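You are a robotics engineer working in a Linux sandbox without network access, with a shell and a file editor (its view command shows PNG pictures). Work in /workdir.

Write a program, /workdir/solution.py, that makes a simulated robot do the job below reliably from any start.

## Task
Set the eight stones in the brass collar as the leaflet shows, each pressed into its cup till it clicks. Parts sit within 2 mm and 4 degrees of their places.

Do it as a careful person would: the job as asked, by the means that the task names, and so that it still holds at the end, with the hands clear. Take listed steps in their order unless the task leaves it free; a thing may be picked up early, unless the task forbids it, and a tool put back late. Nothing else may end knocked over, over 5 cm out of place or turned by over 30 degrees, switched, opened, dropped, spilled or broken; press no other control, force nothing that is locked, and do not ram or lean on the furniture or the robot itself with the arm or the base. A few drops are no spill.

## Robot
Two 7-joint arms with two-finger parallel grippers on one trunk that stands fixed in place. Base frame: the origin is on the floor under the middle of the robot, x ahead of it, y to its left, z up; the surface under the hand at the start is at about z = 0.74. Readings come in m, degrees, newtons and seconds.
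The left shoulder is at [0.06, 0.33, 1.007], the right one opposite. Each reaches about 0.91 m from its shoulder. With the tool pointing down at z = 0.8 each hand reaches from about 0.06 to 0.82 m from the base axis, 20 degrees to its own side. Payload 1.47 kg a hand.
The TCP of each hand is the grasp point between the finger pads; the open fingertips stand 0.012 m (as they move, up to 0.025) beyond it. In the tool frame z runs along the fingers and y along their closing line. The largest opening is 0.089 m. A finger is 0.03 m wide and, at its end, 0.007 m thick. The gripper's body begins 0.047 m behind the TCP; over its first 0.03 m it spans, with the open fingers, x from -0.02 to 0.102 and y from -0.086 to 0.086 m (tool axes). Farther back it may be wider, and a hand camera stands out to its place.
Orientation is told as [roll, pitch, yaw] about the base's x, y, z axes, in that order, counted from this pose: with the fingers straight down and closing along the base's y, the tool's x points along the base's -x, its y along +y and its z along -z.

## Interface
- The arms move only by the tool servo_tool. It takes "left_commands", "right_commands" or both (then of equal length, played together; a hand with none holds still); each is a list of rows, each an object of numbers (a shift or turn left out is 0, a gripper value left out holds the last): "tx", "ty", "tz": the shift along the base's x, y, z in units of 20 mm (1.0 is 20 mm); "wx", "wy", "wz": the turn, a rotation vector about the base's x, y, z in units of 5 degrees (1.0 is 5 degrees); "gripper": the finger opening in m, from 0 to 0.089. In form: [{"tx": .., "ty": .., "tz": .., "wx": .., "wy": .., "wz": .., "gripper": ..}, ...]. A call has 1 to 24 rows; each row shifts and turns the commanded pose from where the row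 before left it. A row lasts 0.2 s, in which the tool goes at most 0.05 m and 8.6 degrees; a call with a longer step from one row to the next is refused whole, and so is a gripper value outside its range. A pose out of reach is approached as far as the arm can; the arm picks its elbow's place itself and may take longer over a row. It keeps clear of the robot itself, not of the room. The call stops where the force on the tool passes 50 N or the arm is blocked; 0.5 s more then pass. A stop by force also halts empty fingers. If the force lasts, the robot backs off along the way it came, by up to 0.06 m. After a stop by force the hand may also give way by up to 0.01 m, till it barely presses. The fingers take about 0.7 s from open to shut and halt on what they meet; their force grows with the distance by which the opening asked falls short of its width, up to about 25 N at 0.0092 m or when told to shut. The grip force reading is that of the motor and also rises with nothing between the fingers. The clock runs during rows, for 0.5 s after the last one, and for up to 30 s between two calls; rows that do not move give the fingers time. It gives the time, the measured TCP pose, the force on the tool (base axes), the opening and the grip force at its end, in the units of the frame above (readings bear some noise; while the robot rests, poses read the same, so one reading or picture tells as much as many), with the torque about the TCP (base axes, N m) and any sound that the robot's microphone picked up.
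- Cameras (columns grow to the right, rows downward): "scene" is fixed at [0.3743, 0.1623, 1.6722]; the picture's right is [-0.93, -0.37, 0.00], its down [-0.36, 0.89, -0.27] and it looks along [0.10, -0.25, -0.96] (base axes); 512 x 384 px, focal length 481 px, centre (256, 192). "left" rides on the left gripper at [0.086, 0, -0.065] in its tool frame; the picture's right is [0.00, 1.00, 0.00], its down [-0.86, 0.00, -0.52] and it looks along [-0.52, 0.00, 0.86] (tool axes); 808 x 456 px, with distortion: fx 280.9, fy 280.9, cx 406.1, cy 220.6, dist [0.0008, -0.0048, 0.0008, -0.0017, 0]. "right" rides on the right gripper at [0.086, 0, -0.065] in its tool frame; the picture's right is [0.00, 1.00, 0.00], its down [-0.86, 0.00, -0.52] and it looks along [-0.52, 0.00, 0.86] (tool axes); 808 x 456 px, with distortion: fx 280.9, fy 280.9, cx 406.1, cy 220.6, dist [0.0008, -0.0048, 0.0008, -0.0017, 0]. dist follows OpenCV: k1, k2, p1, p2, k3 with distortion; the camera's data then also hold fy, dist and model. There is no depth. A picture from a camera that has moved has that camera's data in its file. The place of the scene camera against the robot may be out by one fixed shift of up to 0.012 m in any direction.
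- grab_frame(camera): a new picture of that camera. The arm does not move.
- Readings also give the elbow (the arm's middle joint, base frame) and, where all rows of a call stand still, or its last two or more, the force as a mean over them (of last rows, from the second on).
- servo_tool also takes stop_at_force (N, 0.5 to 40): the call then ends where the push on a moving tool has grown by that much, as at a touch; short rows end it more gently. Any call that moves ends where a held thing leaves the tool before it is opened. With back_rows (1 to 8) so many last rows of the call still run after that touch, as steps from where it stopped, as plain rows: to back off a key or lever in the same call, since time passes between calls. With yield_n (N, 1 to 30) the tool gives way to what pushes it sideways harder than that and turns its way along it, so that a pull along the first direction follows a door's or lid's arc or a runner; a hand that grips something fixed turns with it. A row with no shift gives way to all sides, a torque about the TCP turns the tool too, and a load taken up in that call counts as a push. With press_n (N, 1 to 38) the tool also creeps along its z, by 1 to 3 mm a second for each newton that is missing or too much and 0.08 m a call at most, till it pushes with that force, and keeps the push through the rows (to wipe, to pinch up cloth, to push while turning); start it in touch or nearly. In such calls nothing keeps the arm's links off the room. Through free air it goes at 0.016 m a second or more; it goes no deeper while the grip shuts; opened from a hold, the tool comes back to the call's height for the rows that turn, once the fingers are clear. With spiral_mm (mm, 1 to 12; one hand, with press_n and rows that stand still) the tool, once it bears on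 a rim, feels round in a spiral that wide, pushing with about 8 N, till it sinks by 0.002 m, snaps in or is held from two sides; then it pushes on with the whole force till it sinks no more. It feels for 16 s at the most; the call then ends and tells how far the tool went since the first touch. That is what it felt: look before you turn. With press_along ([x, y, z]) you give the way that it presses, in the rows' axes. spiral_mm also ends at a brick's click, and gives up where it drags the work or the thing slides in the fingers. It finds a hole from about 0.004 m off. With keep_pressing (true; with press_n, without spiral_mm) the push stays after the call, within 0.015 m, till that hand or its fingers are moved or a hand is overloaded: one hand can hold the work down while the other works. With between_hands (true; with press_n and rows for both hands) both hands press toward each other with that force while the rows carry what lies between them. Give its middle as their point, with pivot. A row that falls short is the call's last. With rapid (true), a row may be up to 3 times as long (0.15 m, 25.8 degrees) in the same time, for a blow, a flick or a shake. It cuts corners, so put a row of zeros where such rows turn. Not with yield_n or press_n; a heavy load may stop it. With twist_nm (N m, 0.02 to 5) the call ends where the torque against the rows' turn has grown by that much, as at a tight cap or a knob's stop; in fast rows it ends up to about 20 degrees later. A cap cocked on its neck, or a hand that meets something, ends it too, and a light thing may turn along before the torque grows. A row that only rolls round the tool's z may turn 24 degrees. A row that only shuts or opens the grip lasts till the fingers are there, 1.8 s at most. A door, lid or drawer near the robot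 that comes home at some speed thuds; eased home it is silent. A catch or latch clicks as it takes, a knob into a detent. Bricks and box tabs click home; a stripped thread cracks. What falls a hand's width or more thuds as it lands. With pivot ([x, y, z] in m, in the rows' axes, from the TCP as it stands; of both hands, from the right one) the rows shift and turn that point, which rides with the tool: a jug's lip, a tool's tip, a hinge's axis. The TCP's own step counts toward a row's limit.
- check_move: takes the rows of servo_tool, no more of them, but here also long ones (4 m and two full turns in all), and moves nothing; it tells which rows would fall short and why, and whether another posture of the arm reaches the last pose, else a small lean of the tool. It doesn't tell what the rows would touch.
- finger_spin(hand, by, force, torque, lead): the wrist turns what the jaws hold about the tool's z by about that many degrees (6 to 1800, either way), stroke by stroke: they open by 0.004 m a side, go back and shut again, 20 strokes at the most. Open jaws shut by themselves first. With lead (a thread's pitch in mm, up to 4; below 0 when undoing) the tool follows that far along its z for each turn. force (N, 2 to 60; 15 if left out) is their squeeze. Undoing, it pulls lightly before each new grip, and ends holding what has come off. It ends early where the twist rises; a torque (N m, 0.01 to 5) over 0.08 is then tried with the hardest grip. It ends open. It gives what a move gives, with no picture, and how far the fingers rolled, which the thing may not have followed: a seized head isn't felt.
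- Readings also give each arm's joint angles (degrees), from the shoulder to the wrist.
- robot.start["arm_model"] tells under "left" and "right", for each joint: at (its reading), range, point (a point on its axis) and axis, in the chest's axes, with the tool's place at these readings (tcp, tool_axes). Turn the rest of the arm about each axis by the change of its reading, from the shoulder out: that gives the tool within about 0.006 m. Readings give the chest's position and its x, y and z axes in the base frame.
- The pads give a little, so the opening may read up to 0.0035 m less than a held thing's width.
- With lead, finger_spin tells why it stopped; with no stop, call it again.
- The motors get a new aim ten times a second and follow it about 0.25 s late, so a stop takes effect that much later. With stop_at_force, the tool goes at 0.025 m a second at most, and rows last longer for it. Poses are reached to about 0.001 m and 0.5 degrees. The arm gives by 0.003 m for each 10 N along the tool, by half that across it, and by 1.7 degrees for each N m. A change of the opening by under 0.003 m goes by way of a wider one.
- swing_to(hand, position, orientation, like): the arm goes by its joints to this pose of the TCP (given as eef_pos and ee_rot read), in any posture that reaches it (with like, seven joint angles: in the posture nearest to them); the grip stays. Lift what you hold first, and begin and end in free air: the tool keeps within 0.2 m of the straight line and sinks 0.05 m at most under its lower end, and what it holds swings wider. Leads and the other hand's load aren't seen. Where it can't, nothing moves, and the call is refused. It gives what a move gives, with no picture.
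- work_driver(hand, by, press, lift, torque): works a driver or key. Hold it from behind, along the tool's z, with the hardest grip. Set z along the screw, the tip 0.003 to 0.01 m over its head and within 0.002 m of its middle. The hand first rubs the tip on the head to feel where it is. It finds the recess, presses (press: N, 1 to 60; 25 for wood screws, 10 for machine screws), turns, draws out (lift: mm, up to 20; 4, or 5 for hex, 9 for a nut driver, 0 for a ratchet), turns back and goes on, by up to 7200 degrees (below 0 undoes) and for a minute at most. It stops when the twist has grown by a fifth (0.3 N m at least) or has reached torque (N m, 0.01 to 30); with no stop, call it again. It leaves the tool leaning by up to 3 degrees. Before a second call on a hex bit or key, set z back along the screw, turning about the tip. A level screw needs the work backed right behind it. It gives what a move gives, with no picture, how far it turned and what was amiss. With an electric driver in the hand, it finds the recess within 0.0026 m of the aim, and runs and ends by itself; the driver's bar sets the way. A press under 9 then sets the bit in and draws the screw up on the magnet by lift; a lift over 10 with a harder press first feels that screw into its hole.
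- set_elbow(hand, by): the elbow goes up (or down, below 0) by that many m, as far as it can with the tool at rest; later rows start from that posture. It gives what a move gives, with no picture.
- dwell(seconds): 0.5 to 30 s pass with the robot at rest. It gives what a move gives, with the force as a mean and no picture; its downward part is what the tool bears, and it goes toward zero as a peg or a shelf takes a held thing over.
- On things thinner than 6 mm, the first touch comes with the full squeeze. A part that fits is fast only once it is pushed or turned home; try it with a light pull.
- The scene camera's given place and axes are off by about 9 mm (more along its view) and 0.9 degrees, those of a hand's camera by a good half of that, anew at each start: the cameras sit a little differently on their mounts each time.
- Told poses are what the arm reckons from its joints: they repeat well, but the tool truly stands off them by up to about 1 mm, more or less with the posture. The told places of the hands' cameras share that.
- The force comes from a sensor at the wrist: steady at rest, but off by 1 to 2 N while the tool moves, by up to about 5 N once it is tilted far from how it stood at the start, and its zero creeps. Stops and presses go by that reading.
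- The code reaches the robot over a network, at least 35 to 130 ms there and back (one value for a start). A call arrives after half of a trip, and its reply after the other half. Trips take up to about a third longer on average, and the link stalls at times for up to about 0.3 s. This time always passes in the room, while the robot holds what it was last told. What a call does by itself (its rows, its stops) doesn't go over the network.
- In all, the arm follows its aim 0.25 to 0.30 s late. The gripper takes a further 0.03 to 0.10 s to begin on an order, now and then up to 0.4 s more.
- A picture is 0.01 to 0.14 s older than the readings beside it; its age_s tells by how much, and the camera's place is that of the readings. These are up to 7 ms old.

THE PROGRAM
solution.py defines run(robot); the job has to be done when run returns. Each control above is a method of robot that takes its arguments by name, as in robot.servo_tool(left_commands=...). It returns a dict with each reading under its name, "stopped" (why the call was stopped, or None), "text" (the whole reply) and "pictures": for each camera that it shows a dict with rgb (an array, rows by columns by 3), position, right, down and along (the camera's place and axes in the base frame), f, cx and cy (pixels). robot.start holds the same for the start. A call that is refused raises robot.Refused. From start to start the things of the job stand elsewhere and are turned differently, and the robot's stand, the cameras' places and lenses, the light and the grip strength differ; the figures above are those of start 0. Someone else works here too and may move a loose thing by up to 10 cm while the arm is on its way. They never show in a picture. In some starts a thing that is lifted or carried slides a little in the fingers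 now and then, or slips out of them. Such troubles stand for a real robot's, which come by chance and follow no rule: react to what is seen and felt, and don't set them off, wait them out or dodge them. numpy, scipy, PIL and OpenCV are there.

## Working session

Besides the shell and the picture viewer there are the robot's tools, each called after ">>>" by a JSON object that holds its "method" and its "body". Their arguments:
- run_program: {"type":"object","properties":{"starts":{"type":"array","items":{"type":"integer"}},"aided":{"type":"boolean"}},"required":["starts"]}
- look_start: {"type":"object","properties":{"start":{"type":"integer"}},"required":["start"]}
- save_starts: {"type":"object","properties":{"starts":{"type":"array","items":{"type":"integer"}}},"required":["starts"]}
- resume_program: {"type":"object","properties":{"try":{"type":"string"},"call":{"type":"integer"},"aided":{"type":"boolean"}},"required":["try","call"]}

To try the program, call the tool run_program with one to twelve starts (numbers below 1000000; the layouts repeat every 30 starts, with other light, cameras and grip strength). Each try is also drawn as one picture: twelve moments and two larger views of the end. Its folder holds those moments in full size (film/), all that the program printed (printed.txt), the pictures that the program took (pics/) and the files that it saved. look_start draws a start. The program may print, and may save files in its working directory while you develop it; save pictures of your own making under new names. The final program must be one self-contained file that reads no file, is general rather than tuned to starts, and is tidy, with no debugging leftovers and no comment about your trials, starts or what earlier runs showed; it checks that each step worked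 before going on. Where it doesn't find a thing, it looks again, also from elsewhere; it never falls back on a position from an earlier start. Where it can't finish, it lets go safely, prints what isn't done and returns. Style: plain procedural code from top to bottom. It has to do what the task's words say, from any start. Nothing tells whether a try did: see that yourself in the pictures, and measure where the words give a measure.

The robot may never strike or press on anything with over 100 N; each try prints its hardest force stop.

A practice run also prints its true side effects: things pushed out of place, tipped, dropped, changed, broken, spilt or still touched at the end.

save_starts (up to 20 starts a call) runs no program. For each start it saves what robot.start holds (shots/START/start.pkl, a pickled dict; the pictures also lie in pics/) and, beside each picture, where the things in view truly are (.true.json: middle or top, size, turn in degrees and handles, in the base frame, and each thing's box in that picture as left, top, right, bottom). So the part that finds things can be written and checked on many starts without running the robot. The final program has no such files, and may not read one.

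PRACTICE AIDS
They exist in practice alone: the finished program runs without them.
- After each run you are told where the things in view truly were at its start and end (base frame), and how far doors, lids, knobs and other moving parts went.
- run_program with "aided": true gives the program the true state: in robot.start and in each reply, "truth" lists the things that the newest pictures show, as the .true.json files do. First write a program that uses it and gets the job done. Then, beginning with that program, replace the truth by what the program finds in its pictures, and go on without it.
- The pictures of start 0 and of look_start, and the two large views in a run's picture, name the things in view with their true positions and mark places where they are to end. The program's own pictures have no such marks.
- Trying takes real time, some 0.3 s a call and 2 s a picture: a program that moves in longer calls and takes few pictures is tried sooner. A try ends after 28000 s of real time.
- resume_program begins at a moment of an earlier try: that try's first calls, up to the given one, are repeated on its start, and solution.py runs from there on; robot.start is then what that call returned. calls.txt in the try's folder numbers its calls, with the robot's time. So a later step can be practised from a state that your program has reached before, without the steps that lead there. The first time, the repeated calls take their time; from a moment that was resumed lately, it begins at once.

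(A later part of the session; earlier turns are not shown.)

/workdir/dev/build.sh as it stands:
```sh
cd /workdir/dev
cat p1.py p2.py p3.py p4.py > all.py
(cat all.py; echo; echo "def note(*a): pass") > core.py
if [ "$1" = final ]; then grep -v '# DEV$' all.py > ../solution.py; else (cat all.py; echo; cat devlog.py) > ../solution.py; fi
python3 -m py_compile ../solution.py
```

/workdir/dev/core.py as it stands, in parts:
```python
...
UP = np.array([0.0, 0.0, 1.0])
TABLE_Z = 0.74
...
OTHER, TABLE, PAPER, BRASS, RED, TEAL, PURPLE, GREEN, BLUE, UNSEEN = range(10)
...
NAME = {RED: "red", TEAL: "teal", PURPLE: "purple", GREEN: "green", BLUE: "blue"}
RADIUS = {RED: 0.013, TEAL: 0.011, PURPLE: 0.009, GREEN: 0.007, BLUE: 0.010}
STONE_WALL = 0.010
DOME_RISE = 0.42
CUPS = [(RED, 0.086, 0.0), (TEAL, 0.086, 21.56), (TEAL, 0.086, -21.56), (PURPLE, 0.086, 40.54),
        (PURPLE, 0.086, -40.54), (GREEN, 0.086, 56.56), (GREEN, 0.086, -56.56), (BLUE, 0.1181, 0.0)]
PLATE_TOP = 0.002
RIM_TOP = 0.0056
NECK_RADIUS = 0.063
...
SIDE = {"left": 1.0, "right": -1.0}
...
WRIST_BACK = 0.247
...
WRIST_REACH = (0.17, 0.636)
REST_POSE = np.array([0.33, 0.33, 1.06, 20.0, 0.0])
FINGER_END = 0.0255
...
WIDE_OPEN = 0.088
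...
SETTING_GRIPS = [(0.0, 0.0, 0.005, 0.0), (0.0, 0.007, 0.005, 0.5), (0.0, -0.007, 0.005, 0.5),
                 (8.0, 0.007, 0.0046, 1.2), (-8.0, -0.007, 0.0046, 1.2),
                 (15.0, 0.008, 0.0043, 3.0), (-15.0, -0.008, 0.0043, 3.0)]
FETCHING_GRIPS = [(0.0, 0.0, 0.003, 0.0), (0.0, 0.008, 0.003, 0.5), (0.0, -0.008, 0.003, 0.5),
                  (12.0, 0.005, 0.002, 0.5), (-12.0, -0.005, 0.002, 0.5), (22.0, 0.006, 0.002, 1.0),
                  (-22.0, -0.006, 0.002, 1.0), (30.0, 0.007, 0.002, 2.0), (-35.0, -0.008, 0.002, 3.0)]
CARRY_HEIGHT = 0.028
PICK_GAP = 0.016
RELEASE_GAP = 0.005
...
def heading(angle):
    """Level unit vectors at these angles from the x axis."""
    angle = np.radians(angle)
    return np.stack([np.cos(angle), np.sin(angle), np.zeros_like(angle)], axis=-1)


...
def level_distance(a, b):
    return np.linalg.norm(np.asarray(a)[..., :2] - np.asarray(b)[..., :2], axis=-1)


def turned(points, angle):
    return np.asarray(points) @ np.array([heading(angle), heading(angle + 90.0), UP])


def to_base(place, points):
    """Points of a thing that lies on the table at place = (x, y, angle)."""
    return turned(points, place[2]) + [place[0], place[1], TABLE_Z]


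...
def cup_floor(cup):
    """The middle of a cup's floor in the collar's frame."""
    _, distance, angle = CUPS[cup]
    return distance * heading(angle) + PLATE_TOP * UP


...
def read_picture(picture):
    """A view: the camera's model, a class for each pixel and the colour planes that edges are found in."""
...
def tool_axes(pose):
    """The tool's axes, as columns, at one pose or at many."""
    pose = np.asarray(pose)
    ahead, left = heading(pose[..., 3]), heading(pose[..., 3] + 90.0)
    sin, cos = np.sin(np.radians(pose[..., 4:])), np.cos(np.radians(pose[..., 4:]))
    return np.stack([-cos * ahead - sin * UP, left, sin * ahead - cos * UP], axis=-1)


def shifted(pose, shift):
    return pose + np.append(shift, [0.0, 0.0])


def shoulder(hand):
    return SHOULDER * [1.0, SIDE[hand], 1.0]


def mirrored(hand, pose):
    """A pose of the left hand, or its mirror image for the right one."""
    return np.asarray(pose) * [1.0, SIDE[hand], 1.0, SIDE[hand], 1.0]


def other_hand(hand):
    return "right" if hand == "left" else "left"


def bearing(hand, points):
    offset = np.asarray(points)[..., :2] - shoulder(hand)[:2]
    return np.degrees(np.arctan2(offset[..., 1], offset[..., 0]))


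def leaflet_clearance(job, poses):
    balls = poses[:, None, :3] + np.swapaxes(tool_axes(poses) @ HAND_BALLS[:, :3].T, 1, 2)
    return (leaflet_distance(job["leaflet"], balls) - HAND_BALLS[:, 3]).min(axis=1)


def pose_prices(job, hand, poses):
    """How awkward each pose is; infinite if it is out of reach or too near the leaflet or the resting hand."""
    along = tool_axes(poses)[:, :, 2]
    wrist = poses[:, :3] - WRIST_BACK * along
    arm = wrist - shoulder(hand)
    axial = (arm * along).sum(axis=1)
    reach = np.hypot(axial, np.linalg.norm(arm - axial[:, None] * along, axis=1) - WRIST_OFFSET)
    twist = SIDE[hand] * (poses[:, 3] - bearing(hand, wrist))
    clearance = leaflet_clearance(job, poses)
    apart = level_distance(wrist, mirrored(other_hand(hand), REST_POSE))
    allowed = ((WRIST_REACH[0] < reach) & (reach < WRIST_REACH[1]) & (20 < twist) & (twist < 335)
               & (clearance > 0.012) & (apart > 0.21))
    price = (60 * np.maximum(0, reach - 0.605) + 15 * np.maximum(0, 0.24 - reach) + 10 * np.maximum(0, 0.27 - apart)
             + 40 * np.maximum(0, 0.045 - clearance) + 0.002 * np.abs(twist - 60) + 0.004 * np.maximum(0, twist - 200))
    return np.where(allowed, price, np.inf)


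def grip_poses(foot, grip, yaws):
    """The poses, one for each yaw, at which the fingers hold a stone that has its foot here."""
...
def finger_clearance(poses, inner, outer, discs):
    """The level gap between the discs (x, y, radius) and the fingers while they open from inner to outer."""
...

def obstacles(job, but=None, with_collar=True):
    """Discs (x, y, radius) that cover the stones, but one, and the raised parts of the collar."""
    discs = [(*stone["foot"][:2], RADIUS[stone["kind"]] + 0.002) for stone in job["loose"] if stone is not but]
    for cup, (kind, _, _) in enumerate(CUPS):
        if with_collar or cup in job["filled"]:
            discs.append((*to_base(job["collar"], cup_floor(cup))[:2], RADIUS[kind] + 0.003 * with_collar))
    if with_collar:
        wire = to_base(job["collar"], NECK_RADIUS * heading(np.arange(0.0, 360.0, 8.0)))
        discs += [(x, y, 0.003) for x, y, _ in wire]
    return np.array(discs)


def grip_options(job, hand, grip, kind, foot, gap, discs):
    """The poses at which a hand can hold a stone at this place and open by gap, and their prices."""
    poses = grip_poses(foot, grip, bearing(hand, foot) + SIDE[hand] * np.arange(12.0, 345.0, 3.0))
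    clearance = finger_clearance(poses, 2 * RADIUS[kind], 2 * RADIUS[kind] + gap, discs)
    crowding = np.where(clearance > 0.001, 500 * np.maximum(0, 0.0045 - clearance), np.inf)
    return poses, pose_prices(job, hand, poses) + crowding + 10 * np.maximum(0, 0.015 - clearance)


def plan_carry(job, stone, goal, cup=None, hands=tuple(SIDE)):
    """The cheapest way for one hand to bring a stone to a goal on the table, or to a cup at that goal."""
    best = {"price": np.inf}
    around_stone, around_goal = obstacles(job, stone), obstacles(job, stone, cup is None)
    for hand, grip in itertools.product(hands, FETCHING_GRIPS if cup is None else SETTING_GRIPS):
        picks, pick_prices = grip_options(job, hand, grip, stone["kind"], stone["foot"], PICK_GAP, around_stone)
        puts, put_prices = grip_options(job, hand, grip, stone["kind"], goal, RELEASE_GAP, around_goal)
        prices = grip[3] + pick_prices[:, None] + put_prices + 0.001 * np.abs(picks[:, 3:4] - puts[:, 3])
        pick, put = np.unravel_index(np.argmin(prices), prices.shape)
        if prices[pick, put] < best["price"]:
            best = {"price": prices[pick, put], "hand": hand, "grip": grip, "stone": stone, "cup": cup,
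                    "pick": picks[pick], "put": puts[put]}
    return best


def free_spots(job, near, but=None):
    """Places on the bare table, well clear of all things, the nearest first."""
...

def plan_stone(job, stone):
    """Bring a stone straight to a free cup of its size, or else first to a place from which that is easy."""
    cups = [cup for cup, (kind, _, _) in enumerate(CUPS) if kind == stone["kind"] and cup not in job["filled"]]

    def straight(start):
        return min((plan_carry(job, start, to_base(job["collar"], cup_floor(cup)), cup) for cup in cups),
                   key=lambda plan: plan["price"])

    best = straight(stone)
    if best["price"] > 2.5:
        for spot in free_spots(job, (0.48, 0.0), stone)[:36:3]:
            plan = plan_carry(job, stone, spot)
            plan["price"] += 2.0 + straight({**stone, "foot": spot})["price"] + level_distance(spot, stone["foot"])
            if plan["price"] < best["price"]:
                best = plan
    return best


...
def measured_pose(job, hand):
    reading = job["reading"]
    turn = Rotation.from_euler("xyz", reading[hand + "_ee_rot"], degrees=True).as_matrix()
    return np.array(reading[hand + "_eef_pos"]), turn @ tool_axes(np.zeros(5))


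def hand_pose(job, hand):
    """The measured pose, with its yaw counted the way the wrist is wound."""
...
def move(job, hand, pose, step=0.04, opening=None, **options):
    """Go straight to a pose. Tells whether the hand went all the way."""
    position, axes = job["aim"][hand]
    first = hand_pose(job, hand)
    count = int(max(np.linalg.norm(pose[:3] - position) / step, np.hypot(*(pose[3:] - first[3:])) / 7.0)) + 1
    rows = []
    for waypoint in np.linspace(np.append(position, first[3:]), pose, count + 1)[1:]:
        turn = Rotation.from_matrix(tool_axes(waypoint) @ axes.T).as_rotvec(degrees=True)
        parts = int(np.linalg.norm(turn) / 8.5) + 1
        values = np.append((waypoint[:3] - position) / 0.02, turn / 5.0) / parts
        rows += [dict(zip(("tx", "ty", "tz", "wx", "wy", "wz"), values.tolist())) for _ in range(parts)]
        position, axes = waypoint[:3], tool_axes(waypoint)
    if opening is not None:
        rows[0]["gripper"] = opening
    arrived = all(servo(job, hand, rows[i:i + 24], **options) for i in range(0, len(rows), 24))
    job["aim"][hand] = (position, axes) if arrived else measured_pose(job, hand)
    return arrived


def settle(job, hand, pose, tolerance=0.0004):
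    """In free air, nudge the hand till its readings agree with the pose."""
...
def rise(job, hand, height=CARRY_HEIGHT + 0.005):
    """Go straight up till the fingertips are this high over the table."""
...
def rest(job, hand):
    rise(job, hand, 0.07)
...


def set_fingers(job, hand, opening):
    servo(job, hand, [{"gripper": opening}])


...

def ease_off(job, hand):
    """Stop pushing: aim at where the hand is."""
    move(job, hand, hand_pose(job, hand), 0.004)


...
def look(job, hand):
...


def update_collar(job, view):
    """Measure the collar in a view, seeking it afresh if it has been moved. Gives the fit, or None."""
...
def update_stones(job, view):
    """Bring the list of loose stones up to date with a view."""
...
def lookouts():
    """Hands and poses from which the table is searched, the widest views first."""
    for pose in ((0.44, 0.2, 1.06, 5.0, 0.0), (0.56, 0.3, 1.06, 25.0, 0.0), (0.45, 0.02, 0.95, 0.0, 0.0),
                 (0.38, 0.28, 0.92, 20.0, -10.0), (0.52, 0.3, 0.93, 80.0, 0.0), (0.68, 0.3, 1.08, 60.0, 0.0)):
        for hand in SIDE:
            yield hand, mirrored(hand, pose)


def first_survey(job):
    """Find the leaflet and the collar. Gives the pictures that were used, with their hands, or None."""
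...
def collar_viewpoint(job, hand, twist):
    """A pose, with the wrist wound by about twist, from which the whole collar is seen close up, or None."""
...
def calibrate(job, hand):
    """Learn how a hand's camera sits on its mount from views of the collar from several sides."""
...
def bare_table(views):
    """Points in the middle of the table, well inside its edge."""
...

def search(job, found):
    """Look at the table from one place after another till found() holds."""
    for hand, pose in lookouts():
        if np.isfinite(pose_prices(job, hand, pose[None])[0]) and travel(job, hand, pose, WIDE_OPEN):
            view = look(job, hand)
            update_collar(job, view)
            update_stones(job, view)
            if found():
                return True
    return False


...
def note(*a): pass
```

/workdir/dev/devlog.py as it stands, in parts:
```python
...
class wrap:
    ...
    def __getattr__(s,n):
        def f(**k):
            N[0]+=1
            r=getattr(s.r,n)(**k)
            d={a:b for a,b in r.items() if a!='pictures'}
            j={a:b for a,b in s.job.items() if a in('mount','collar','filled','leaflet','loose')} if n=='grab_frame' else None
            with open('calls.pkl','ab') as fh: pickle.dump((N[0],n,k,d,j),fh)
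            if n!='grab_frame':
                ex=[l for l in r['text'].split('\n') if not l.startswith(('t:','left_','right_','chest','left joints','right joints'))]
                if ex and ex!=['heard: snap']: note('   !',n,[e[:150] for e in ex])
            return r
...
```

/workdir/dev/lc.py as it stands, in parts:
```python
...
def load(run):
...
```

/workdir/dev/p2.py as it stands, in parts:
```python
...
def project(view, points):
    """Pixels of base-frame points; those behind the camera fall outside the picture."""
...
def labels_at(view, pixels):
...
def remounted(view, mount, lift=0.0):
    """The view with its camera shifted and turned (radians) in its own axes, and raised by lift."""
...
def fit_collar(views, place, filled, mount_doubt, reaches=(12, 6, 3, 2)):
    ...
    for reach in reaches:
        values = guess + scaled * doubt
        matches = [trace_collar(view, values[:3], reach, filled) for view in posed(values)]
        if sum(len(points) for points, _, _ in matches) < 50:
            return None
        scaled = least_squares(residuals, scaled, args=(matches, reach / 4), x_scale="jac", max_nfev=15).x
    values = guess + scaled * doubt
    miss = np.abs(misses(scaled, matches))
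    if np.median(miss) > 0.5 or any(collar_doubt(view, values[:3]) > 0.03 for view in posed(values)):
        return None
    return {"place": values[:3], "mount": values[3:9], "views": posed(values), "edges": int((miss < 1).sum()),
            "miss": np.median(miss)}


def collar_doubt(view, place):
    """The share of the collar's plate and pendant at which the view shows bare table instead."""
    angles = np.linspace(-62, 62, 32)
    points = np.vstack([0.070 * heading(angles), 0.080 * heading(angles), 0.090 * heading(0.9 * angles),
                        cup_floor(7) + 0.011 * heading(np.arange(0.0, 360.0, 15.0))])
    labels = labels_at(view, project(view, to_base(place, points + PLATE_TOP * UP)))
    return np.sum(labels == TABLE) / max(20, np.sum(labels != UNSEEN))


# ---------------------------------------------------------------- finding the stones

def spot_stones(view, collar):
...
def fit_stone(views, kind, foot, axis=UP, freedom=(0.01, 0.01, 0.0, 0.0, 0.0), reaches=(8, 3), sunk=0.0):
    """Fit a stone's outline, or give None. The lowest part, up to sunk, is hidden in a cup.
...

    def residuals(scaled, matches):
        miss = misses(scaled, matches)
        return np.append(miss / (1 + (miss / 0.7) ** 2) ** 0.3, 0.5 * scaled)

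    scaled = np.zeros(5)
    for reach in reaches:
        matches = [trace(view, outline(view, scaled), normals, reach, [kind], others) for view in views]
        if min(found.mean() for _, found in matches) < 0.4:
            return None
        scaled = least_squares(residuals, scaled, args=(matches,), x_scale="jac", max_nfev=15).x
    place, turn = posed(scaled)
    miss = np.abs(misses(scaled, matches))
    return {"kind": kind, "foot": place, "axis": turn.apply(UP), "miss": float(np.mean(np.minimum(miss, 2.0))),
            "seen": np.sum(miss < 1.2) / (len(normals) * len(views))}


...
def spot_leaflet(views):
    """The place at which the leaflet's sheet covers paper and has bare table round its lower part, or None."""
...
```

View /workdir/dev/a.png

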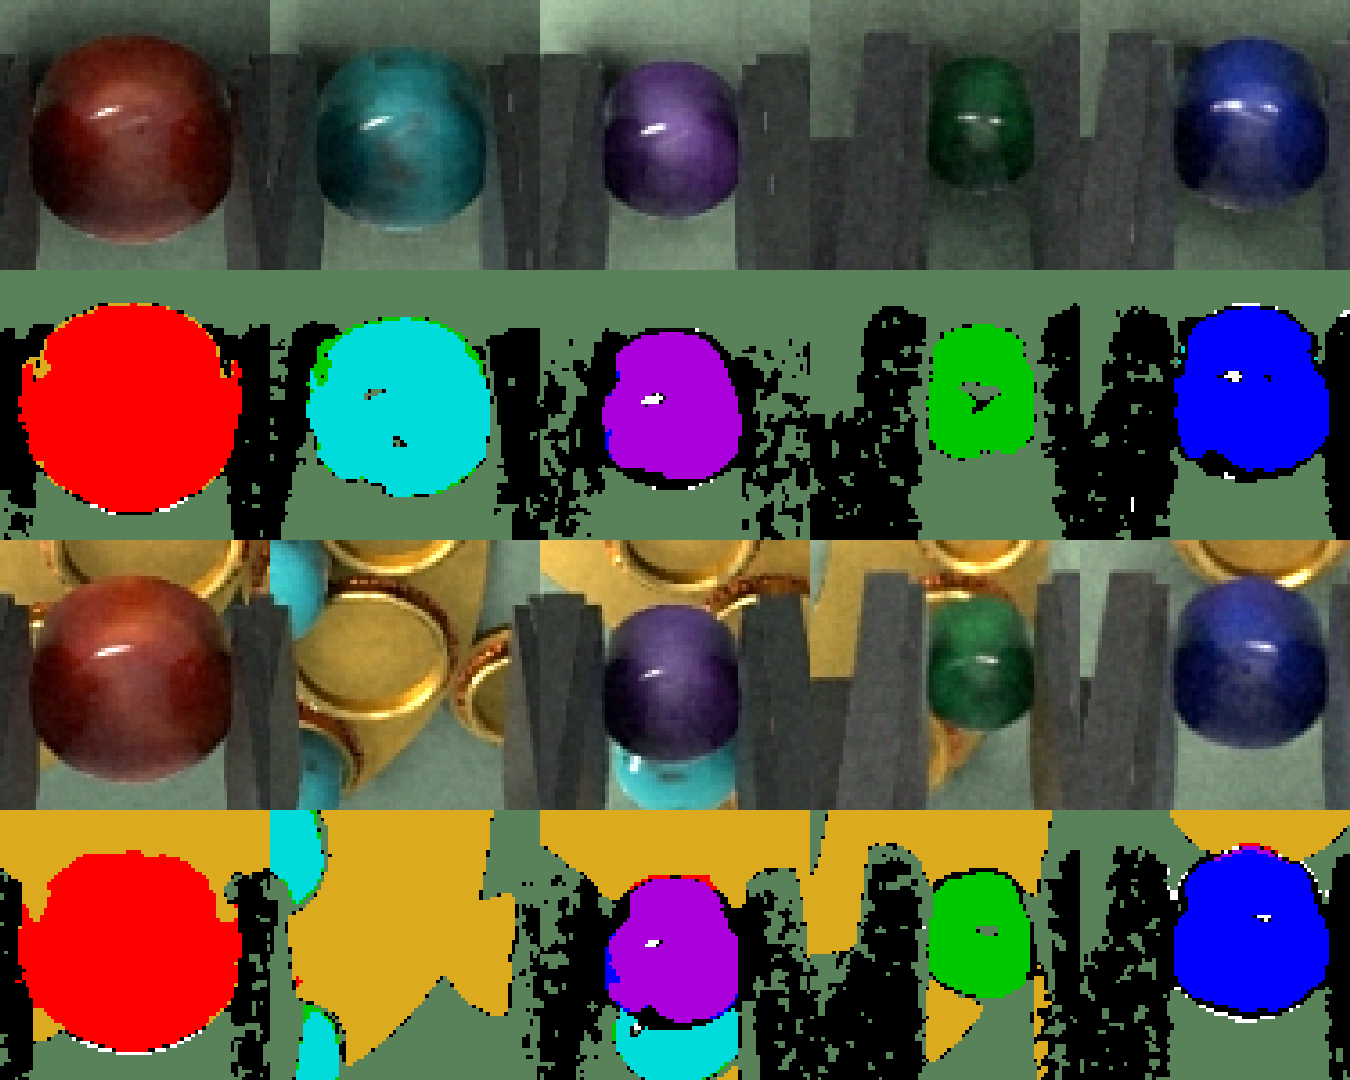

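```bash
cd /workdir/dev; rm -f a.png; python3 - <<'E'
import re
def sub(f,a,b):
    s=open(f).read(); assert s.count(a)==1,(f,a,s.count(a)); open(f,'w').write(s.replace(a,b))
open('ed.py','w').write('''def sub(f,a,b):
    s=open(f).read(); assert s.count(a)==1,(f,a,s.count(a)); open(f,'w').write(s.replace(a,b))
def fn(f,name,new):
    import re
    s=open(f).read()
    m=re.search(r'^def '+name+r'\\(.*?(?=^\\S|\\Z)',s,re.S|re.M); assert m,name
    open(f,'w').write(s[:m.start()]+(new.strip('\\n')+'\\n\\n\\n' if new.strip() else '')+s[m.end():])
''')
from ed import fn
sub('p1.py','REST_POSE = np.array([0.33, 0.33, 1.06, 20.0, 0.0])','REST_POSE = np.array([0.5, 0.28, 1.15, 30.0, 0.0])')
sub('p1.py','''(-22.0, -0.006, 0.002, 1.0), (30.0, 0.007, 0.002, 2.0), (-35.0, -0.008, 0.002, 3.0)]
''','''(-22.0, -0.006, 0.002, 1.0), (30.0, 0.007, 0.002, 2.0), (-35.0, -0.008, 0.002, 3.0),
                  (0.0, 0.0, 0.007, 2.0), (0.0, 0.009, 0.007, 2.5), (0.0, -0.009, 0.007, 2.5),
                  (15.0, 0.011, 0.0065, 4.0), (-15.0, -0.011, 0.0065, 4.0)]
CRAMPED = 50.0
HOVER_HEIGHT = 0.04
''')
fn('p2.py','collar_doubt','''
def collar_doubt(view, place):
    """The share of the plate and pendant at which the view, away from the fingers, shows bare table instead."""
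    angles = np.linspace(-62, 62, 32)
    points = np.vstack([0.070 * heading(angles), 0.080 * heading(angles), 0.090 * heading(0.9 * angles),
                        cup_floor(7) + 0.011 * heading(np.arange(0.0, 360.0, 15.0))])
    pixels = project(view, to_base(place, points + PLATE_TOP * UP))
    right, down = ((pixels - view["centre"]) / view["focal"]).T
    labels = labels_at(view, pixels)[(down < 0.05) | (np.abs(right) > 0.5 + 0.6 * down)]
    return np.sum(labels == TABLE) / max(40, np.sum(labels != UNSEEN))
''')
sub('p2.py','for _, found in matches) < 0.4:','for _, found in matches) < 0.3:')
sub('p3.py','''    apart = level_distance(wrist, mirrored(other_hand(hand), REST_POSE))
''','''    resting = mirrored(other_hand(hand), REST_POSE)
    apart = np.hypot(level_distance(wrist, resting), np.maximum(0, resting[2] - wrist[:, 2]))
''')
sub('p3.py','''+ 40 * np.maximum(0, 0.045 - clearance) + 0.002 * np.abs(twist - 60) + 0.004 * np.maximum(0, twist - 200))''',
'''+ 40 * np.maximum(0, 0.045 - clearance) + np.interp(twist, (20, 40, 70, 200, 335), (0.4, 0.1, 0, 0.3, 1.1)))''')
fn('p3.py','obstacles','''
def cup_place(job, cup):
    return to_base(job["collar"], cup_floor(cup))


def free_cups(job, kind):
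    return [cup for cup in range(len(CUPS)) if CUPS[cup][0] == kind and cup not in job["filled"]]


def collar_discs(job):
    """Discs (x, y, radius) that cover the raised parts of the collar."""
    wire = to_base(job["collar"], NECK_RADIUS * heading(np.arange(0.0, 360.0, 8.0)))
    return np.array([(*cup_place(job, cup)[:2], RADIUS[kind] + 0.003) for cup, (kind, _, _) in enumerate(CUPS)]
                    + [(x, y, 0.003) for x, y, _ in wire])


def obstacles(job, but=None, height=0.0):
    """Discs that cover what stands higher over the table than this, but for one stone."""
    discs = [(*stone["foot"][:2], RADIUS[stone["kind"]] + 0.002) for stone in job["loose"] if stone is not but]
    discs += [(*cup_place(job, cup)[:2], RADIUS[CUPS[cup][0]]) for cup in job["filled"]]
    if height < RIM_TOP + 0.0005:
        discs += list(collar_discs(job))
    return np.array(discs)


def on_collar(job, stone):
    discs = collar_discs(job)
    return (level_distance(stone["foot"], discs) - discs[:, 2]).min() < RADIUS[stone["kind"]] + 0.002
''')
fn('p3.py','grip_options','''
def grip_options(job, hand, grip, stone, foot, gap):
    """The poses at which a hand can hold the stone with its foot here and open by gap, and their prices."""
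    poses = grip_poses(foot, grip, bearing(hand, foot) + SIDE[hand] * np.arange(12.0, 345.0, 3.0))
    width = 2 * RADIUS[stone["kind"]]
    clearance = finger_clearance(poses, width, width + gap, obstacles(job, stone, foot[2] + grip[2] - TABLE_Z))
    crowding = np.interp(clearance, (0.001, 0.0045, 0.015), (1.9, 0.1, 0.0), left=CRAMPED)
    return poses, pose_prices(job, hand, poses) + crowding
''')
fn('p3.py','plan_carry','''
def plan_carry(job, stone, goal, cup=None):
    """The cheapest way for one hand to bring a stone to a goal on the table, or to a cup at that goal."""
    best = {"price": np.inf}
    for hand, grip in itertools.product(SIDE, FETCHING_GRIPS if cup is None else SETTING_GRIPS):
        picks, pick_prices = grip_options(job, hand, grip, stone, stone["foot"], PICK_GAP)
        puts, put_prices = grip_options(job, hand, grip, stone, goal, RELEASE_GAP)
        prices = pick_prices[:, None] + put_prices + 0.001 * np.abs(picks[:, 3:4] - puts[:, 3])
        prices += grip[3] + 0.3 * (hand != job["busy"])
        pick, put = np.unravel_index(np.argmin(prices), prices.shape)
        if prices[pick, put] < best["price"]:
            best = {"price": prices[pick, put], "hand": hand, "grip": grip, "stone": stone, "cup": cup,
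                    "pick": picks[pick], "put": puts[put]}
    return best
''')
fn('p3.py','plan_stone','''
def plan_setting(job, stone):
    return min((plan_carry(job, stone, cup_place(job, cup), cup) for cup in free_cups(job, stone["kind"])),
               key=lambda plan: plan["price"])


def plan_stone(job, stone):
    """Bring a stone straight to a free cup of its size, or else first stand it where that is easy."""
    best = {"price": np.inf} if on_collar(job, stone) else plan_setting(job, stone)
    if best["price"] > 2.5:
        afterwards = {**job, "loose": [other for other in job["loose"] if other is not stone]}
        for spot in free_spots(job, (0.48, 0.0), stone)[:36:3]:
            plan = plan_carry(job, stone, spot)
            plan["price"] += 2.0 + level_distance(spot, stone["foot"])
            plan["price"] += plan_setting(afterwards, {"kind": stone["kind"], "foot": spot})["price"]
            if plan["price"] < best["price"]:
                best = plan
    return best


def best_plan(job, kind):
    """The plan for the next stone of a kind, or None. One that lies on the collar comes first."""
    plans = [plan_stone(job, stone) for stone in job["loose"] if stone["kind"] == kind]
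    plans = [plan for plan in plans if np.isfinite(plan["price"])]
    return min((plan for plan in plans if plan["price"] < CRAMPED or "axis" not in plan["stone"]), default=None,
               key=lambda plan: (not on_collar(job, plan["stone"]), "axis" not in plan["stone"], plan["price"]))
''')
fn('p3.py','travel','''
def lift_elbow(job, hand):
    """Bring the elbow back up if it has swung to the side, where it could meet the room."""
    position, axes = measured_pose(job, hand)
    aside = SIDE[hand] * heading(bearing(hand, position - WRIST_BACK * axes[:, 2]) + 90.0)
    if not -0.1 < (job["reading"][hand + "_elbow"] - shoulder(hand)) @ aside < 0.025:
        before = job["reading"][hand + "_elbow"]  # DEV
        job["reading"] = job["robot"].set_elbow(hand=hand, by=0.1)
        note('elbow', hand, (before - shoulder(hand)) @ aside, (job["reading"][hand + "_elbow"] - shoulder(hand)) @ aside, (measured_pose(job, hand)[0] - position) * 1000)  # DEV


def carries(job, hand):
    return job["shut"][hand] and job["reading"][hand + "_width"] > 0.004


def route_to(job, hand, pose):
    """Waypoints, a short way apart, that lead to a pose round the leaflet."""
    first = hand_pose(job, hand)
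    routes = [[first, pose]]
    for back in (0.05, 0.1, 0.16, 0.24):
        ends = [np.append(max(min(end[0], 0.4), end[0] - back), end[1:]) for end in (first, pose)]
        routes += [[first, ends[0], pose], [first, ends[1], pose], [first, *ends, pose]]
    gaps = [leaflet_clearance(job, np.linspace(route[:-1], route[1:], 25).reshape(-1, 5)).min() for route in routes]
    route = next(route for route, gap in zip(routes, gaps) if gap >= min(0.03, max(gaps) - 0.002))
    return [waypoint for here, there in zip(route, route[1:])
            for waypoint in np.linspace(here, there, int(level_distance(here, there) / 0.16) + 2)[1:]]


def travel(job, hand, pose, opening=None):
    """Go to a pose above the stones, after the other hand has made room. Tells whether the hand got there."""
    if job["busy"] not in (None, hand):
        rest(job, job["busy"])
    job["busy"] = hand
    if not rise(job, hand):
        return False
    for waypoint in route_to(job, hand, pose):
        lift_elbow(job, hand)
        if not move(job, hand, waypoint, 0.02 if carries(job, hand) else 0.04, opening):
            return False
    lift_elbow(job, hand)
    settle(job, hand, pose, 0.002)
    return True
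''')
sub('p3.py','''        rows[0]["gripper"] = opening
''','''        rows[0]["gripper"], job["shut"][hand] = opening, opening == 0
''')
sub('p3.py','''def set_fingers(job, hand, opening):
''','''def set_fingers(job, hand, opening):
    job["shut"][hand] = opening == 0
''')
fn('p3.py','release','''
def release(job, hand):
    """Stop pushing, open the fingers a little and draw them up."""
    move(job, hand, hand_pose(job, hand), 0.004)
    set_fingers(job, hand, job["reading"][hand + "_width"] + RELEASE_GAP + 0.0005)
    rise(job, hand, HOVER_HEIGHT + 0.005)
''')
fn('p3.py','ease_off','')
fn('p3.py','holds','')

s=open('p4.py').read()
s=s[:s.index('def search(')]
s=s.replace('''    for pose in ((0.44, 0.2, 1.06, 5.0, 0.0), (0.56, 0.3, 1.06, 25.0, 0.0), (0.45, 0.02, 0.95, 0.0, 0.0),
                 (0.38, 0.28, 0.92, 20.0, -10.0), (0.52, 0.3, 0.93, 80.0, 0.0), (0.68, 0.3, 1.08, 60.0, 0.0)):''',
'''    for pose in ((0.45, 0.2, 1.06, 5.0, 0.0), (0.58, 0.25, 1.06, 30.0, 0.0), (0.45, 0.02, 0.95, 0.0, 0.0),
                 (0.42, 0.22, 0.92, 20.0, -10.0), (0.52, 0.25, 0.93, 80.0, 0.0), (0.64, 0.25, 1.07, 60.0, 0.0)):''')
s+='''def all_found(job):
    return all(sum(stone["kind"] == kind for stone in job["loose"]) >= len(free_cups(job, kind)) for kind in RADIUS)


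def take_stock(job, hand):
    """Look with an empty hand, and note where the collar and the loose stones are."""
    view = look(job, hand)
    update_collar(job, view)
    update_stones(job, view)


def look_from_above(job, hand):
    rise(job, hand)
    set_fingers(job, hand, WIDE_OPEN)
    rise(job, hand, 0.09)
    take_stock(job, hand)


def search(job):
    """Look at the table from one place after another till every stone is accounted for."""
    close_ups = [(hand, collar_viewpoint(job, hand, twist)) for hand in SIDE for twist in (50, 165)]
    places = list(lookouts())
    for hand, pose in places[:2] + close_ups + places[2:]:
        if pose is not None and np.isfinite(pose_prices(job, hand, pose[None])[0]) and travel(job, hand, pose, WIDE_OPEN):
            note('SEARCH', hand, pose)  # DEV
            take_stock(job, hand)
            if all_found(job):
                return


# ---------------------------------------------------------------- handling a stone

def nearest_loose(job, kind, foot, within):
    near = [stone for stone in job["loose"] if stone["kind"] == kind and level_distance(stone["foot"], foot) < within]
    return min(near, key=lambda stone: level_distance(stone["foot"], foot), default=None)


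def forget(job, stone):
    job["loose"] = [other for other in job["loose"] if other is not stone]


def examine(job, plan):
    """Look closely at the planned stone from two sides, and note just how it lies."""
    hand, stone, kind = plan["hand"], plan["stone"], plan["stone"]["kind"]
    above = shifted(plan["pick"], HOVER_HEIGHT * UP)
    sides = np.array([shifted(above, turned([0.0, aside, 0.0], above[3])) + [0.0, 0.0, 0.0, turn, 0.0]
                      for aside, turn in ((0.0, 50.0), (0.0, -50.0), (0.07, 0.0), (-0.07, 0.0))])
    prices = pose_prices(job, hand, sides)
    views = []
    for pose in [sides[np.argmin(prices)], above] if np.isfinite(prices.min()) else [above]:
        if not travel(job, hand, pose, 2 * RADIUS[kind] + PICK_GAP):
            return
        views.append(look(job, hand))
        update_stones(job, views[-1])
        stone = nearest_loose(job, kind, stone["foot"], 0.025)
        if stone is None:
            note('GONE')  # DEV
            return
    forget(job, stone)
    fits = [fit_stone([view], kind, stone["foot"], reaches=(16, 8, 3)) for view in views]
    note('stone', [fit and (fit['foot'] * 1000, fit['miss'], fit['seen']) for fit in fits])  # DEV
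    if all(fits):
        job["loose"].append({**fits[-1], "range": 0.0})


def pick(job, plan):
    """Take the planned stone. Gives its foot and axis in the camera's frame, or None if it is not in the hand."""
    hand, stone, pose, kind = plan["hand"], plan["stone"], plan["pick"], plan["stone"]["kind"]
    width = 2 * RADIUS[kind]
    forget(job, stone)
    if not (travel(job, hand, shifted(pose, CARRY_HEIGHT * UP), width + PICK_GAP)
            and move(job, hand, pose, 0.005, stop_at_force=5)):
        return None
    seen = fit_stone([look(job, hand)], kind, stone["foot"], stone["axis"])
    note('low', seen and ((seen['foot'] - stone['foot']) @ tool_axes(pose) * 1000, seen['miss'], seen['seen']))  # DEV
    if seen is None or level_distance(seen["foot"], stone["foot"]) > 0.003:
        return None
    settle(job, hand, shifted(pose, seen["foot"] - stone["foot"]), 0.0008)
    set_fingers(job, hand, width + 0.004)
    set_fingers(job, hand, 0.0)
    view = look(job, hand)
    held = fit_stone([view], kind, seen["foot"], stone["axis"])
    note('held', job['reading'][hand + '_width'], held and ((held['foot'] - measured_pose(job, hand)[0]) @ tool_axes(pose) * 1000, (held['foot'] - seen['foot']) @ tool_axes(pose) * 1000, held['miss'], held['seen']))  # DEV
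    if held is None or not -0.004 < job["reading"][hand + "_width"] - width < 0.002:
        release(job, hand)
        return None
    return {"kind": kind, "foot": view["axes"] @ (held["foot"] - view["origin"]), "axis": view["axes"] @ stone["axis"]}


def put_down(job, hand, pose):
    """Stand the stone on the table, if it is still in the hand."""
    if carries(job, hand):
        travel(job, hand, shifted(pose, CARRY_HEIGHT * UP))
    if carries(job, hand):
        low = hand_pose(job, hand)
        low[2] = pose[2] - 0.001
        move(job, hand, low, 0.003, stop_at_force=4)
        release(job, hand)


def line_up(job, hand, held, cup):
    """Look at the held stone and its cup. Gives the pose that seats it, or None if it has slid or the cup is lost."""
    fit = update_collar(job, look(job, hand)) if carries(job, hand) else None
    if fit is None:
        return None
    view = fit["views"][0]
    expected = view["origin"] + held["foot"] @ view["axes"]
    stone = fit_stone([view], held["kind"], expected, held["axis"] @ view["axes"])
    pose = hand_pose(job, hand)
    note('inhand', stone and ((stone['foot'] - expected) @ tool_axes(pose) * 1000, stone['miss'], stone['seen']), 'to cup', (cup_place(job, cup) - expected) @ tool_axes(pose) * 1000)  # DEV
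    if stone is None or level_distance(stone["foot"], expected) > 0.001:
        return None
    return shifted(pose, cup_place(job, cup) - expected)


def bring_over_cup(job, plan, held):
    """Hold the stone just over its cup, following the collar if it is moved. Gives the seating pose, or None."""
    hand, cup = plan["hand"], plan["cup"]
    for _ in range(3):
        poses, prices = grip_options(job, hand, plan["grip"], held, cup_place(job, cup), RELEASE_GAP)
        prices += 0.001 * np.abs(poses[:, 3] - hand_pose(job, hand)[3])
        planned = poses[np.argmin(prices)]
        if prices.min() >= CRAMPED or not travel(job, hand, shifted(planned, CARRY_HEIGHT * UP)):
            return None
        pose = line_up(job, hand, held, cup)
        if pose is not None and level_distance(pose, planned) < 0.006:
            lowered = move(job, hand, shifted(pose, 0.007 * UP), 0.005, stop_at_force=5)
            pose = line_up(job, hand, held, cup) if lowered else None
        if pose is None or level_distance(pose, planned) < 0.006:
            return pose
    return None


def insert(job, plan, held):
    """Carry the held stone to its cup and press it in. Tells whether it clicked."""
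    hand = plan["hand"]
    for nudge in (0.0, 0.0012, -0.0012):
        pose = bring_over_cup(job, plan, held)
        if pose is None:
            return False
        pose = shifted(pose, nudge * heading(pose[3]))
        settle(job, hand, shifted(pose, 0.006 * UP))
        job["sounds"] = ""
        for depth in (0.003, 0.006, 0.009):
            if not carries(job, hand):
                return False
            move(job, hand, shifted(pose, -depth * UP), 0.0015)
            note('press', depth, job['sounds'], (measured_pose(job, hand)[0] - pose[:3]) * 1000, job['reading'][hand + '_ft_force'])  # DEV
            if "snap" in job["sounds"]:
                return True
            if hand_pose(job, hand)[2] > pose[2] + 0.0025:
                break
    return False


def press_from_above(job, plan, cup):
    """Push on a stone that lies in its cup with the shut fingertips. Tells whether it has clicked."""
    hand, pose = plan["hand"], plan["pick"]
    top = cup_place(job, cup) + (STONE_WALL + DOME_RISE * RADIUS[CUPS[cup][0]]) * UP
    touch = shifted(pose, top - plan["stone"]["foot"] - plan["grip"][2] * UP)
    if travel(job, hand, shifted(touch, 0.02 * UP)):
        set_fingers(job, hand, 0.0)
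        move(job, hand, shifted(touch, -0.005 * UP), 0.002, stop_at_force=10)
        rise(job, hand)
    note('PRESSED FROM ABOVE', job['sounds'])  # DEV
    return "snap" in job["sounds"]


def seated(job, hand, cups):
    """Those of these cups in which the hand's camera shows the right stone in its place."""
    fit = update_collar(job, look(job, hand))
    if fit is None:
        return []
    stones = [fit_stone(fit["views"], CUPS[cup][0], cup_place(job, cup), sunk=0.003) for cup in cups]
    note('seated', [s and (cup, level_distance(s['foot'], cup_place(job, cup)) * 1000, s['seen']) for cup, s in zip(cups, stones)])  # DEV
    return [cup for cup, stone in zip(cups, stones)
            if stone is not None and level_distance(stone["foot"], cup_place(job, cup)) < 0.002]


def set_stone(job, kind):
    """Set one stone of this kind. Gives its cup, or None if that could not be done."""
    for _ in range(30):
        if not all_found(job):
            search(job)
        plan = best_plan(job, kind)
        if plan is None:
            return None
        hand, stone = plan["hand"], plan["stone"]
        note('PLAN', NAME[kind], hand, plan['cup'], plan['grip'], plan['price'], plan['pick'], plan['put'])  # DEV
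        if "axis" not in stone:
            examine(job, plan)
            continue
        for cup in free_cups(job, kind):
            if level_distance(stone["foot"], cup_place(job, cup)) < 0.004 and press_from_above(job, plan, cup):
                forget(job, stone)
                return cup
        held = pick(job, plan)
        if held is not None and plan["cup"] is None:
            put_down(job, hand, plan["put"])
        elif held is not None and insert(job, plan, held):
            release(job, hand)
            if seated(job, hand, [plan["cup"]]):
                return plan["cup"]
        else:
            note('FAILED', 'insert' if held else 'pick')  # DEV
            put_down(job, hand, plan["pick"])
        look_from_above(job, hand)
    return None


# ---------------------------------------------------------------- the job

def get_bearings(job):
    """Find the leaflet, the collar and the stones, and calibrate the cameras. Tells whether that worked."""
    shots = first_survey(job)
    if shots is None:
        return False
    rest(job, "right")
    for hand in SIDE:
        calibrate(job, hand)
    views = [remounted(view, job["mount"][hand]) for hand, view in shots]
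    leaflet = spot_leaflet(views)
    job["leaflet"] = job["leaflet"] if leaflet is None else leaflet
    job["bare"] = bare_table(views)
    for view in views:
        update_stones(job, view)
    note('loose', [(NAME[s['kind']], s['foot'][:2] * 1000) for s in job['loose']])  # DEV
    return True


def inspect(job):
    """Look the finished collar over. Gives the cups whose stone is not seen in its place."""
    unseen = list(job["filled"])
    for hand, twist in itertools.product(sorted(SIDE, key=lambda hand: hand != job["busy"]), (50, 165)):
        pose = collar_viewpoint(job, hand, twist)
        if unseen and pose is not None and travel(job, hand, pose, WIDE_OPEN):
            seen = seated(job, hand, unseen)
            unseen = [cup for cup in unseen if cup not in seen]
    return unseen


def set_all(job):
    for kind, _, _ in CUPS:
        job["sounds"] = ""
        cup = set_stone(job, kind)
        if cup is None:
            return
        job["filled"].append(cup)
    for cup in inspect(job):
        print(f"A {NAME[CUPS[cup][0]]} stone clicked, but was not seen in its cup at the end.")


def clear_hands(job):
    """Stand a stone that is still held on the table, and take the working hand away."""
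    hand = job["busy"]
    if hand is not None and carries(job, hand):
        pose = hand_pose(job, hand)
        pose[2] = TABLE_Z + FINGER_END + 0.003
        put_down(job, hand, pose)
    if hand is not None:
        rest(job, hand)


def run(robot):
    robot = wrap(robot)  # DEV
    job = {"robot": robot, "reading": robot.start, "sounds": "", "busy": None, "leaflet": None, "collar": None,
           "loose": [], "filled": [], "mount": dict.fromkeys(SIDE, np.zeros(6)), "shut": dict.fromkeys(SIDE, False)}
    job["aim"] = {hand: measured_pose(job, hand) for hand in SIDE}
    robot.job = job  # DEV
    try:
        if get_bearings(job):
            set_all(job)
        else:
            print("The collar or the leaflet was not found.")
    except robot.Refused as refusal:
        print("The robot refused a move:", refusal)
    clear_hands(job)
    missing = [NAME[kind] for cup, (kind, _, _) in enumerate(CUPS) if cup not in job["filled"]]
    print("Stones not set: " + ", ".join(missing) if missing else "All eight stones have clicked into their cups.")
'''
open('p4.py','w').write(s)
sub('devlog.py',"'left joints','right joints'))]","'left joints','right joints','stops so far','hardest'))]")
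E
sh build.sh; python3 -m pyflakes core.py 2>/dev/null | head; cat t3.py
```

```text
from core import *
import core,pickle,time,json
from mont import mont
np.set_printoptions(suppress=True,precision=0,linewidth=170)
sc=[];core.note=lambda *a:sc.append(a[-1])
ims=[]
for s in range(30):
    st=pickle.load(open(f'../shots/{s}/start.pkl','rb'));T={}
    for c in ['scene','left','right']:
        for t in json.load(open(f'../shots/{s}/pics/000_{c}.true.json'))['things']: T[(t['name'],tuple(t['centre']))]=t
    T=list(T.values());V=[read_picture(st['pictures'][c]) for c in('left','right','scene')]
    t=[t for t in T if 'collar' in t['name']][0];C=np.r_[(t['centre']-.034*heading(t['yaw']-90))[:2],t['yaw']-90]
    out=f'{s} '
    for v in V:
        p=spot_collar(v)
        out+='None ' if p is None else f'{level_distance(p,C)*1000:.0f}/{(p[2]-C[2]+180)%360-180:.0f} '
    lf=spot_leaflet(V);t=[t for t in T if 'leaflet' in t['name']];out+=f' leaf {sc[-1]:.2f} '
    if t and lf is not None: t=t[0];out+=str((lf-np.r_[(t['centre']-.0965*heading(t['yaw']+90))[:2],t['yaw']+90])*[1000,1000,1])
    D=[(k,f,i) for i,v in enumerate(V) for k,f in spot_stones(v,C) if leaflet_distance(lf,f)>0];S=[t for t in T if 'stone' in t['name']]
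    out+=' miss '+str([t['name'][:5] for t in S if not any(NAME[k] in t['name'] and level_distance(f,t['centre'])<.03 and i<2 for k,f,i in D)])
    out+=' false '+str([(NAME[k],i,f[:2].round(2).tolist()) for k,f,i in D if not any(NAME[k] in t['name'] and level_distance(f,t['centre'])<(.03 if i<2 else .08) for t in S)])
    print(out)
    if s%5==0 and lf is not None:
        im=st['pictures']['right']['rgb'][...,::-1].copy()
        cv2.polylines(im,[project(V[1],to_base(lf,[[.14,-.21,.265],[0,-.21,0],[0,.21,0],[.14,.21,.265]])).astype(np.int32)],True,(0,0,255),2)
        pal=np.array([(0,0,0),(90,110,90),(255,255,255),(0,190,240),(0,0,255),(220,220,0),(200,0,150),(0,200,0),(255,0,0)],np.uint8)
        ims.append(cv2.resize((im*.4+pal[V[1]['labels']]*.6).astype(np.uint8),None,fx=.6,fy=.6,interpolation=cv2.INTER_AREA))
mont(ims,3,'a.png')
```

```bash
cd /workdir/dev; cat > t7.py <<'E'
from core import *
import core,pickle,time,json,sys
np.set_printoptions(suppress=True,precision=2,linewidth=170)
def mkjob(s):
    st=pickle.load(open(f'../shots/{s}/start.pkl','rb'));T={}
    for c in ['scene','left','right']:
        for t in json.load(open(f'../shots/{s}/pics/000_{c}.true.json'))['things']: T[(t['name'],tuple(t['centre']))]=t
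    T=list(T.values());V=[read_picture(st['pictures'][c]) for c in('left','right')]
    t=[t for t in T if 'collar' in t['name']][0];C=np.r_[(t['centre']-.034*heading(t['yaw']-90))[:2],t['yaw']-90]
    loose=[{'kind':k,'foot':np.r_[t['centre'][:2],.74],'range':.3} for t in T for k in NAME if 'stone' in t['name'] and t['name'].startswith(NAME[k])]
    return {'collar':C,'leaflet':spot_leaflet(V),'bare':bare_table(V),'loose':loose,'filled':[],'busy':'right'}
if __name__=='__main__':
  for s in range(30):
    job=mkjob(s);out=f'{s} {len(job["loose"])} vp '+''.join('x' if collar_viewpoint(job,h,t) is None else '.' for h in SIDE for t in (35,100,165))+' ';t0=time.time()
    for kind,_,_ in CUPS:
        for _ in range(4):
            p=best_plan(job,kind)
            if p is None: out+='NONE ';break
            job['busy']=p['hand'];out+=f"{p['hand'][0]}{p['price']:.1f}"+(f"t{p['grip'][0]:.0f}" if p['grip'][0] else '')
            if p['cup'] is None:
                out+='>';tip=p['put'][:3]+tool_axes(p['put'])@[p['grip'][1],0,FINGER_END];p['stone']['foot']=np.r_[tip[:2],.74];p['stone']['axis']=UP
            else: forget(job,p['stone']);job['filled'].append(p['cup']);out+=' ';break
    print(out,f'{time.time()-t0:.0f}s')
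E
python3 t7.py
```

```text
0 8 vp ...... r0.5 r0.1 r0.1 r0.2 l0.7 l0.6 l1.2 l0.3  1s
1 8 vp ...... r3.3t12>l0.3 l0.7 l4.8t22>l0.2 l0.1 r3.0>l0.6 l0.6 l2.9t8 l1.0  10s
2 8 vp ...... r0.0 r0.1 l0.5 l0.2 r6.3t22>r0.5 r0.8 l3.1t-8 l0.2  6s
3 8 vp ...... r0.6 r0.4 l1.4 l0.2 r1.5 r0.6 l1.7 l0.4  1s
4 8 vp ...... r0.6 r0.3 r0.6 r0.2 l0.8 l0.6 l0.9 l0.7  1s
5 8 vp ...... r0.0 r0.2 r0.5 r0.1 l0.5 l0.6 r0.9 l0.5  1s
6 8 vp ...... r0.9 r0.5 l0.7 l0.2 r2.0t-8 l0.9 r2.2t-8 l0.5  1s
7 8 vp ...... r0.0 r0.2 r0.4 r0.2 l0.4 l0.7 r1.0 r0.3  1s
8 8 vp ...... r0.0 r0.2 l0.8 l0.4 r0.7 l1.1 r2.2 l0.5  1s
9 8 vp ...... r0.0 l0.9 l4.3t22>r0.6 r0.2 l2.1t8 l0.8 r1.8t-8 l0.7  4s
10 8 vp ...... r0.0 r0.2 l1.6 l0.2 l0.4 l2.4 r3.7t-8 l0.7  4s
11 8 vp ...... r0.0 l0.5 r0.9 r0.1 l0.4 l0.8 r1.4 l0.9  1s
12 8 vp ...... r0.0 r0.3 l0.4 l0.2 r0.6 r0.6 l1.0 l0.4  1s
13 8 vp ...... r0.0 r0.2 l3.2t-8 l0.1 r1.3 r0.6 r0.8 l0.8  5s
14 8 vp ...... r0.0 r0.3 l1.5 l0.1 r1.9t-8 l0.9 l3.2 l0.5  3s
15 8 vp ...... l0.6 l0.2 l2.5t8 l0.1 r2.9>l0.8 l0.6 r4.4t-22>l1.2 l0.7  8s
16 8 vp ...... r0.1 r0.1 l0.5 l0.2 r1.2 r0.6 l0.9 l0.1  1s
17 8 vp ...... r1.8t-8 r0.9 r2.9t-8 r0.4 l1.5 l0.8 l6.7t30>r1.2 l4.8t-15  7s
18 8 vp ...... r2.5>l0.3 l0.2 r2.9>l0.5 l0.1 l0.9 l0.7 l2.1t-8 l0.3  5s
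19 8 vp ...... r0.0 r0.1 l0.8 l0.4 r0.8 l1.1 l1.5 l0.4  1s
20 8 vp ...... r0.5 l0.4 l0.6 l0.2 r0.5 r0.6 l0.9 l0.4  1s
21 8 vp ...... r0.0 r0.3 l0.6 r0.6 l1.1 l0.7 r1.0 r0.6  1s
22 8 vp ...... r0.0 r0.1 r0.7 r0.3 l0.5 l0.6 r1.2 l1.0  1s
23 8 vp ...... l2.3t-8 r2.6>l0.5 r4.7t12>l0.8 r2.6>l0.5 l4.6t-22>l0.9 l0.6 r4.3>l1.9t-8 l0.2  17s
24 8 vp ...... r0.0 r0.2 r0.3 r0.2 l0.5 l0.9 l1.2 l0.3  1s
25 8 vp ...... r0.1 r0.4 l0.5 r0.5 r0.4 r0.8 l1.2 l0.4  1s
26 8 vp ...... r0.6 l0.4 l0.6 l0.1 r0.6 r0.6 l0.9 l0.5  1s
27 8 vp ...... r0.0 r0.4 l0.4 l0.2 r0.6 r0.7 l1.7t8 l0.4  1s
28 8 vp ...... r0.4 r0.4 l0.8 l0.3 r1.1 r0.7 l0.9 l0.1  1s
29 8 vp ...... r0.0 r0.3 l0.5 l0.1 r0.5 r0.6 l0.9 l0.4  1s
```

>>> {"method": "run_program", "body": {"starts": [0], "aided": true}}

```text
start 0: the program ran to its end; ended at 297 s after 280 calls; force stops 0; side effects: none; picture: runs/007_start0/film.png
truly, at the start (base frame, m): brass collar middle [0.459, -0.058, 0.743], turned 140.0 degrees; red carnelian stone middle [0.656, -0.179, 0.748], turned -137.0 degrees; teal turquoise stone middle [0.639, -0.01, 0.747], turned -60.0 degrees; teal turquoise stone middle [0.479, -0.248, 0.747], turned 101.0 degrees; purple amethyst stone middle [0.424, -0.216, 0.747], turned -45.0 degrees; purple amethyst stone middle [0.58, 0.259, 0.747], turned -20.0 degrees; green malachite stone middle [0.595, 0.163, 0.746], turned -41.0 degrees; green malachite stone middle [0.352, 0.154, 0.746], turned -17.0 degrees; blue lapis stone middle [0.664, 0.063, 0.747], turned -114.0 degrees
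truly, at the end (base frame, m): brass collar middle [0.46, -0.058, 0.743], turned 140.0 degrees; red carnelian stone middle [0.493, -0.018, 0.75], turned -145.0 degrees; teal turquoise stone middle [0.465, -0.003, 0.749], turned -50.0 degrees; teal turquoise stone middle [0.513, -0.043, 0.749], turned 107.0 degrees; purple amethyst stone middle [0.522, -0.07, 0.749], turned -59.0 degrees; purple amethyst stone middle [0.437, 0.002, 0.749], turned -88.0 degrees; green malachite stone middle [0.523, -0.094, 0.749], turned -37.0 degrees; green malachite stone middle [0.413, -0.002, 0.749], turned -29.0 degrees; blue lapis stone middle [0.513, 0.006, 0.749], turned -110.0 degrees
All eight stones have clicked into their cups.
```

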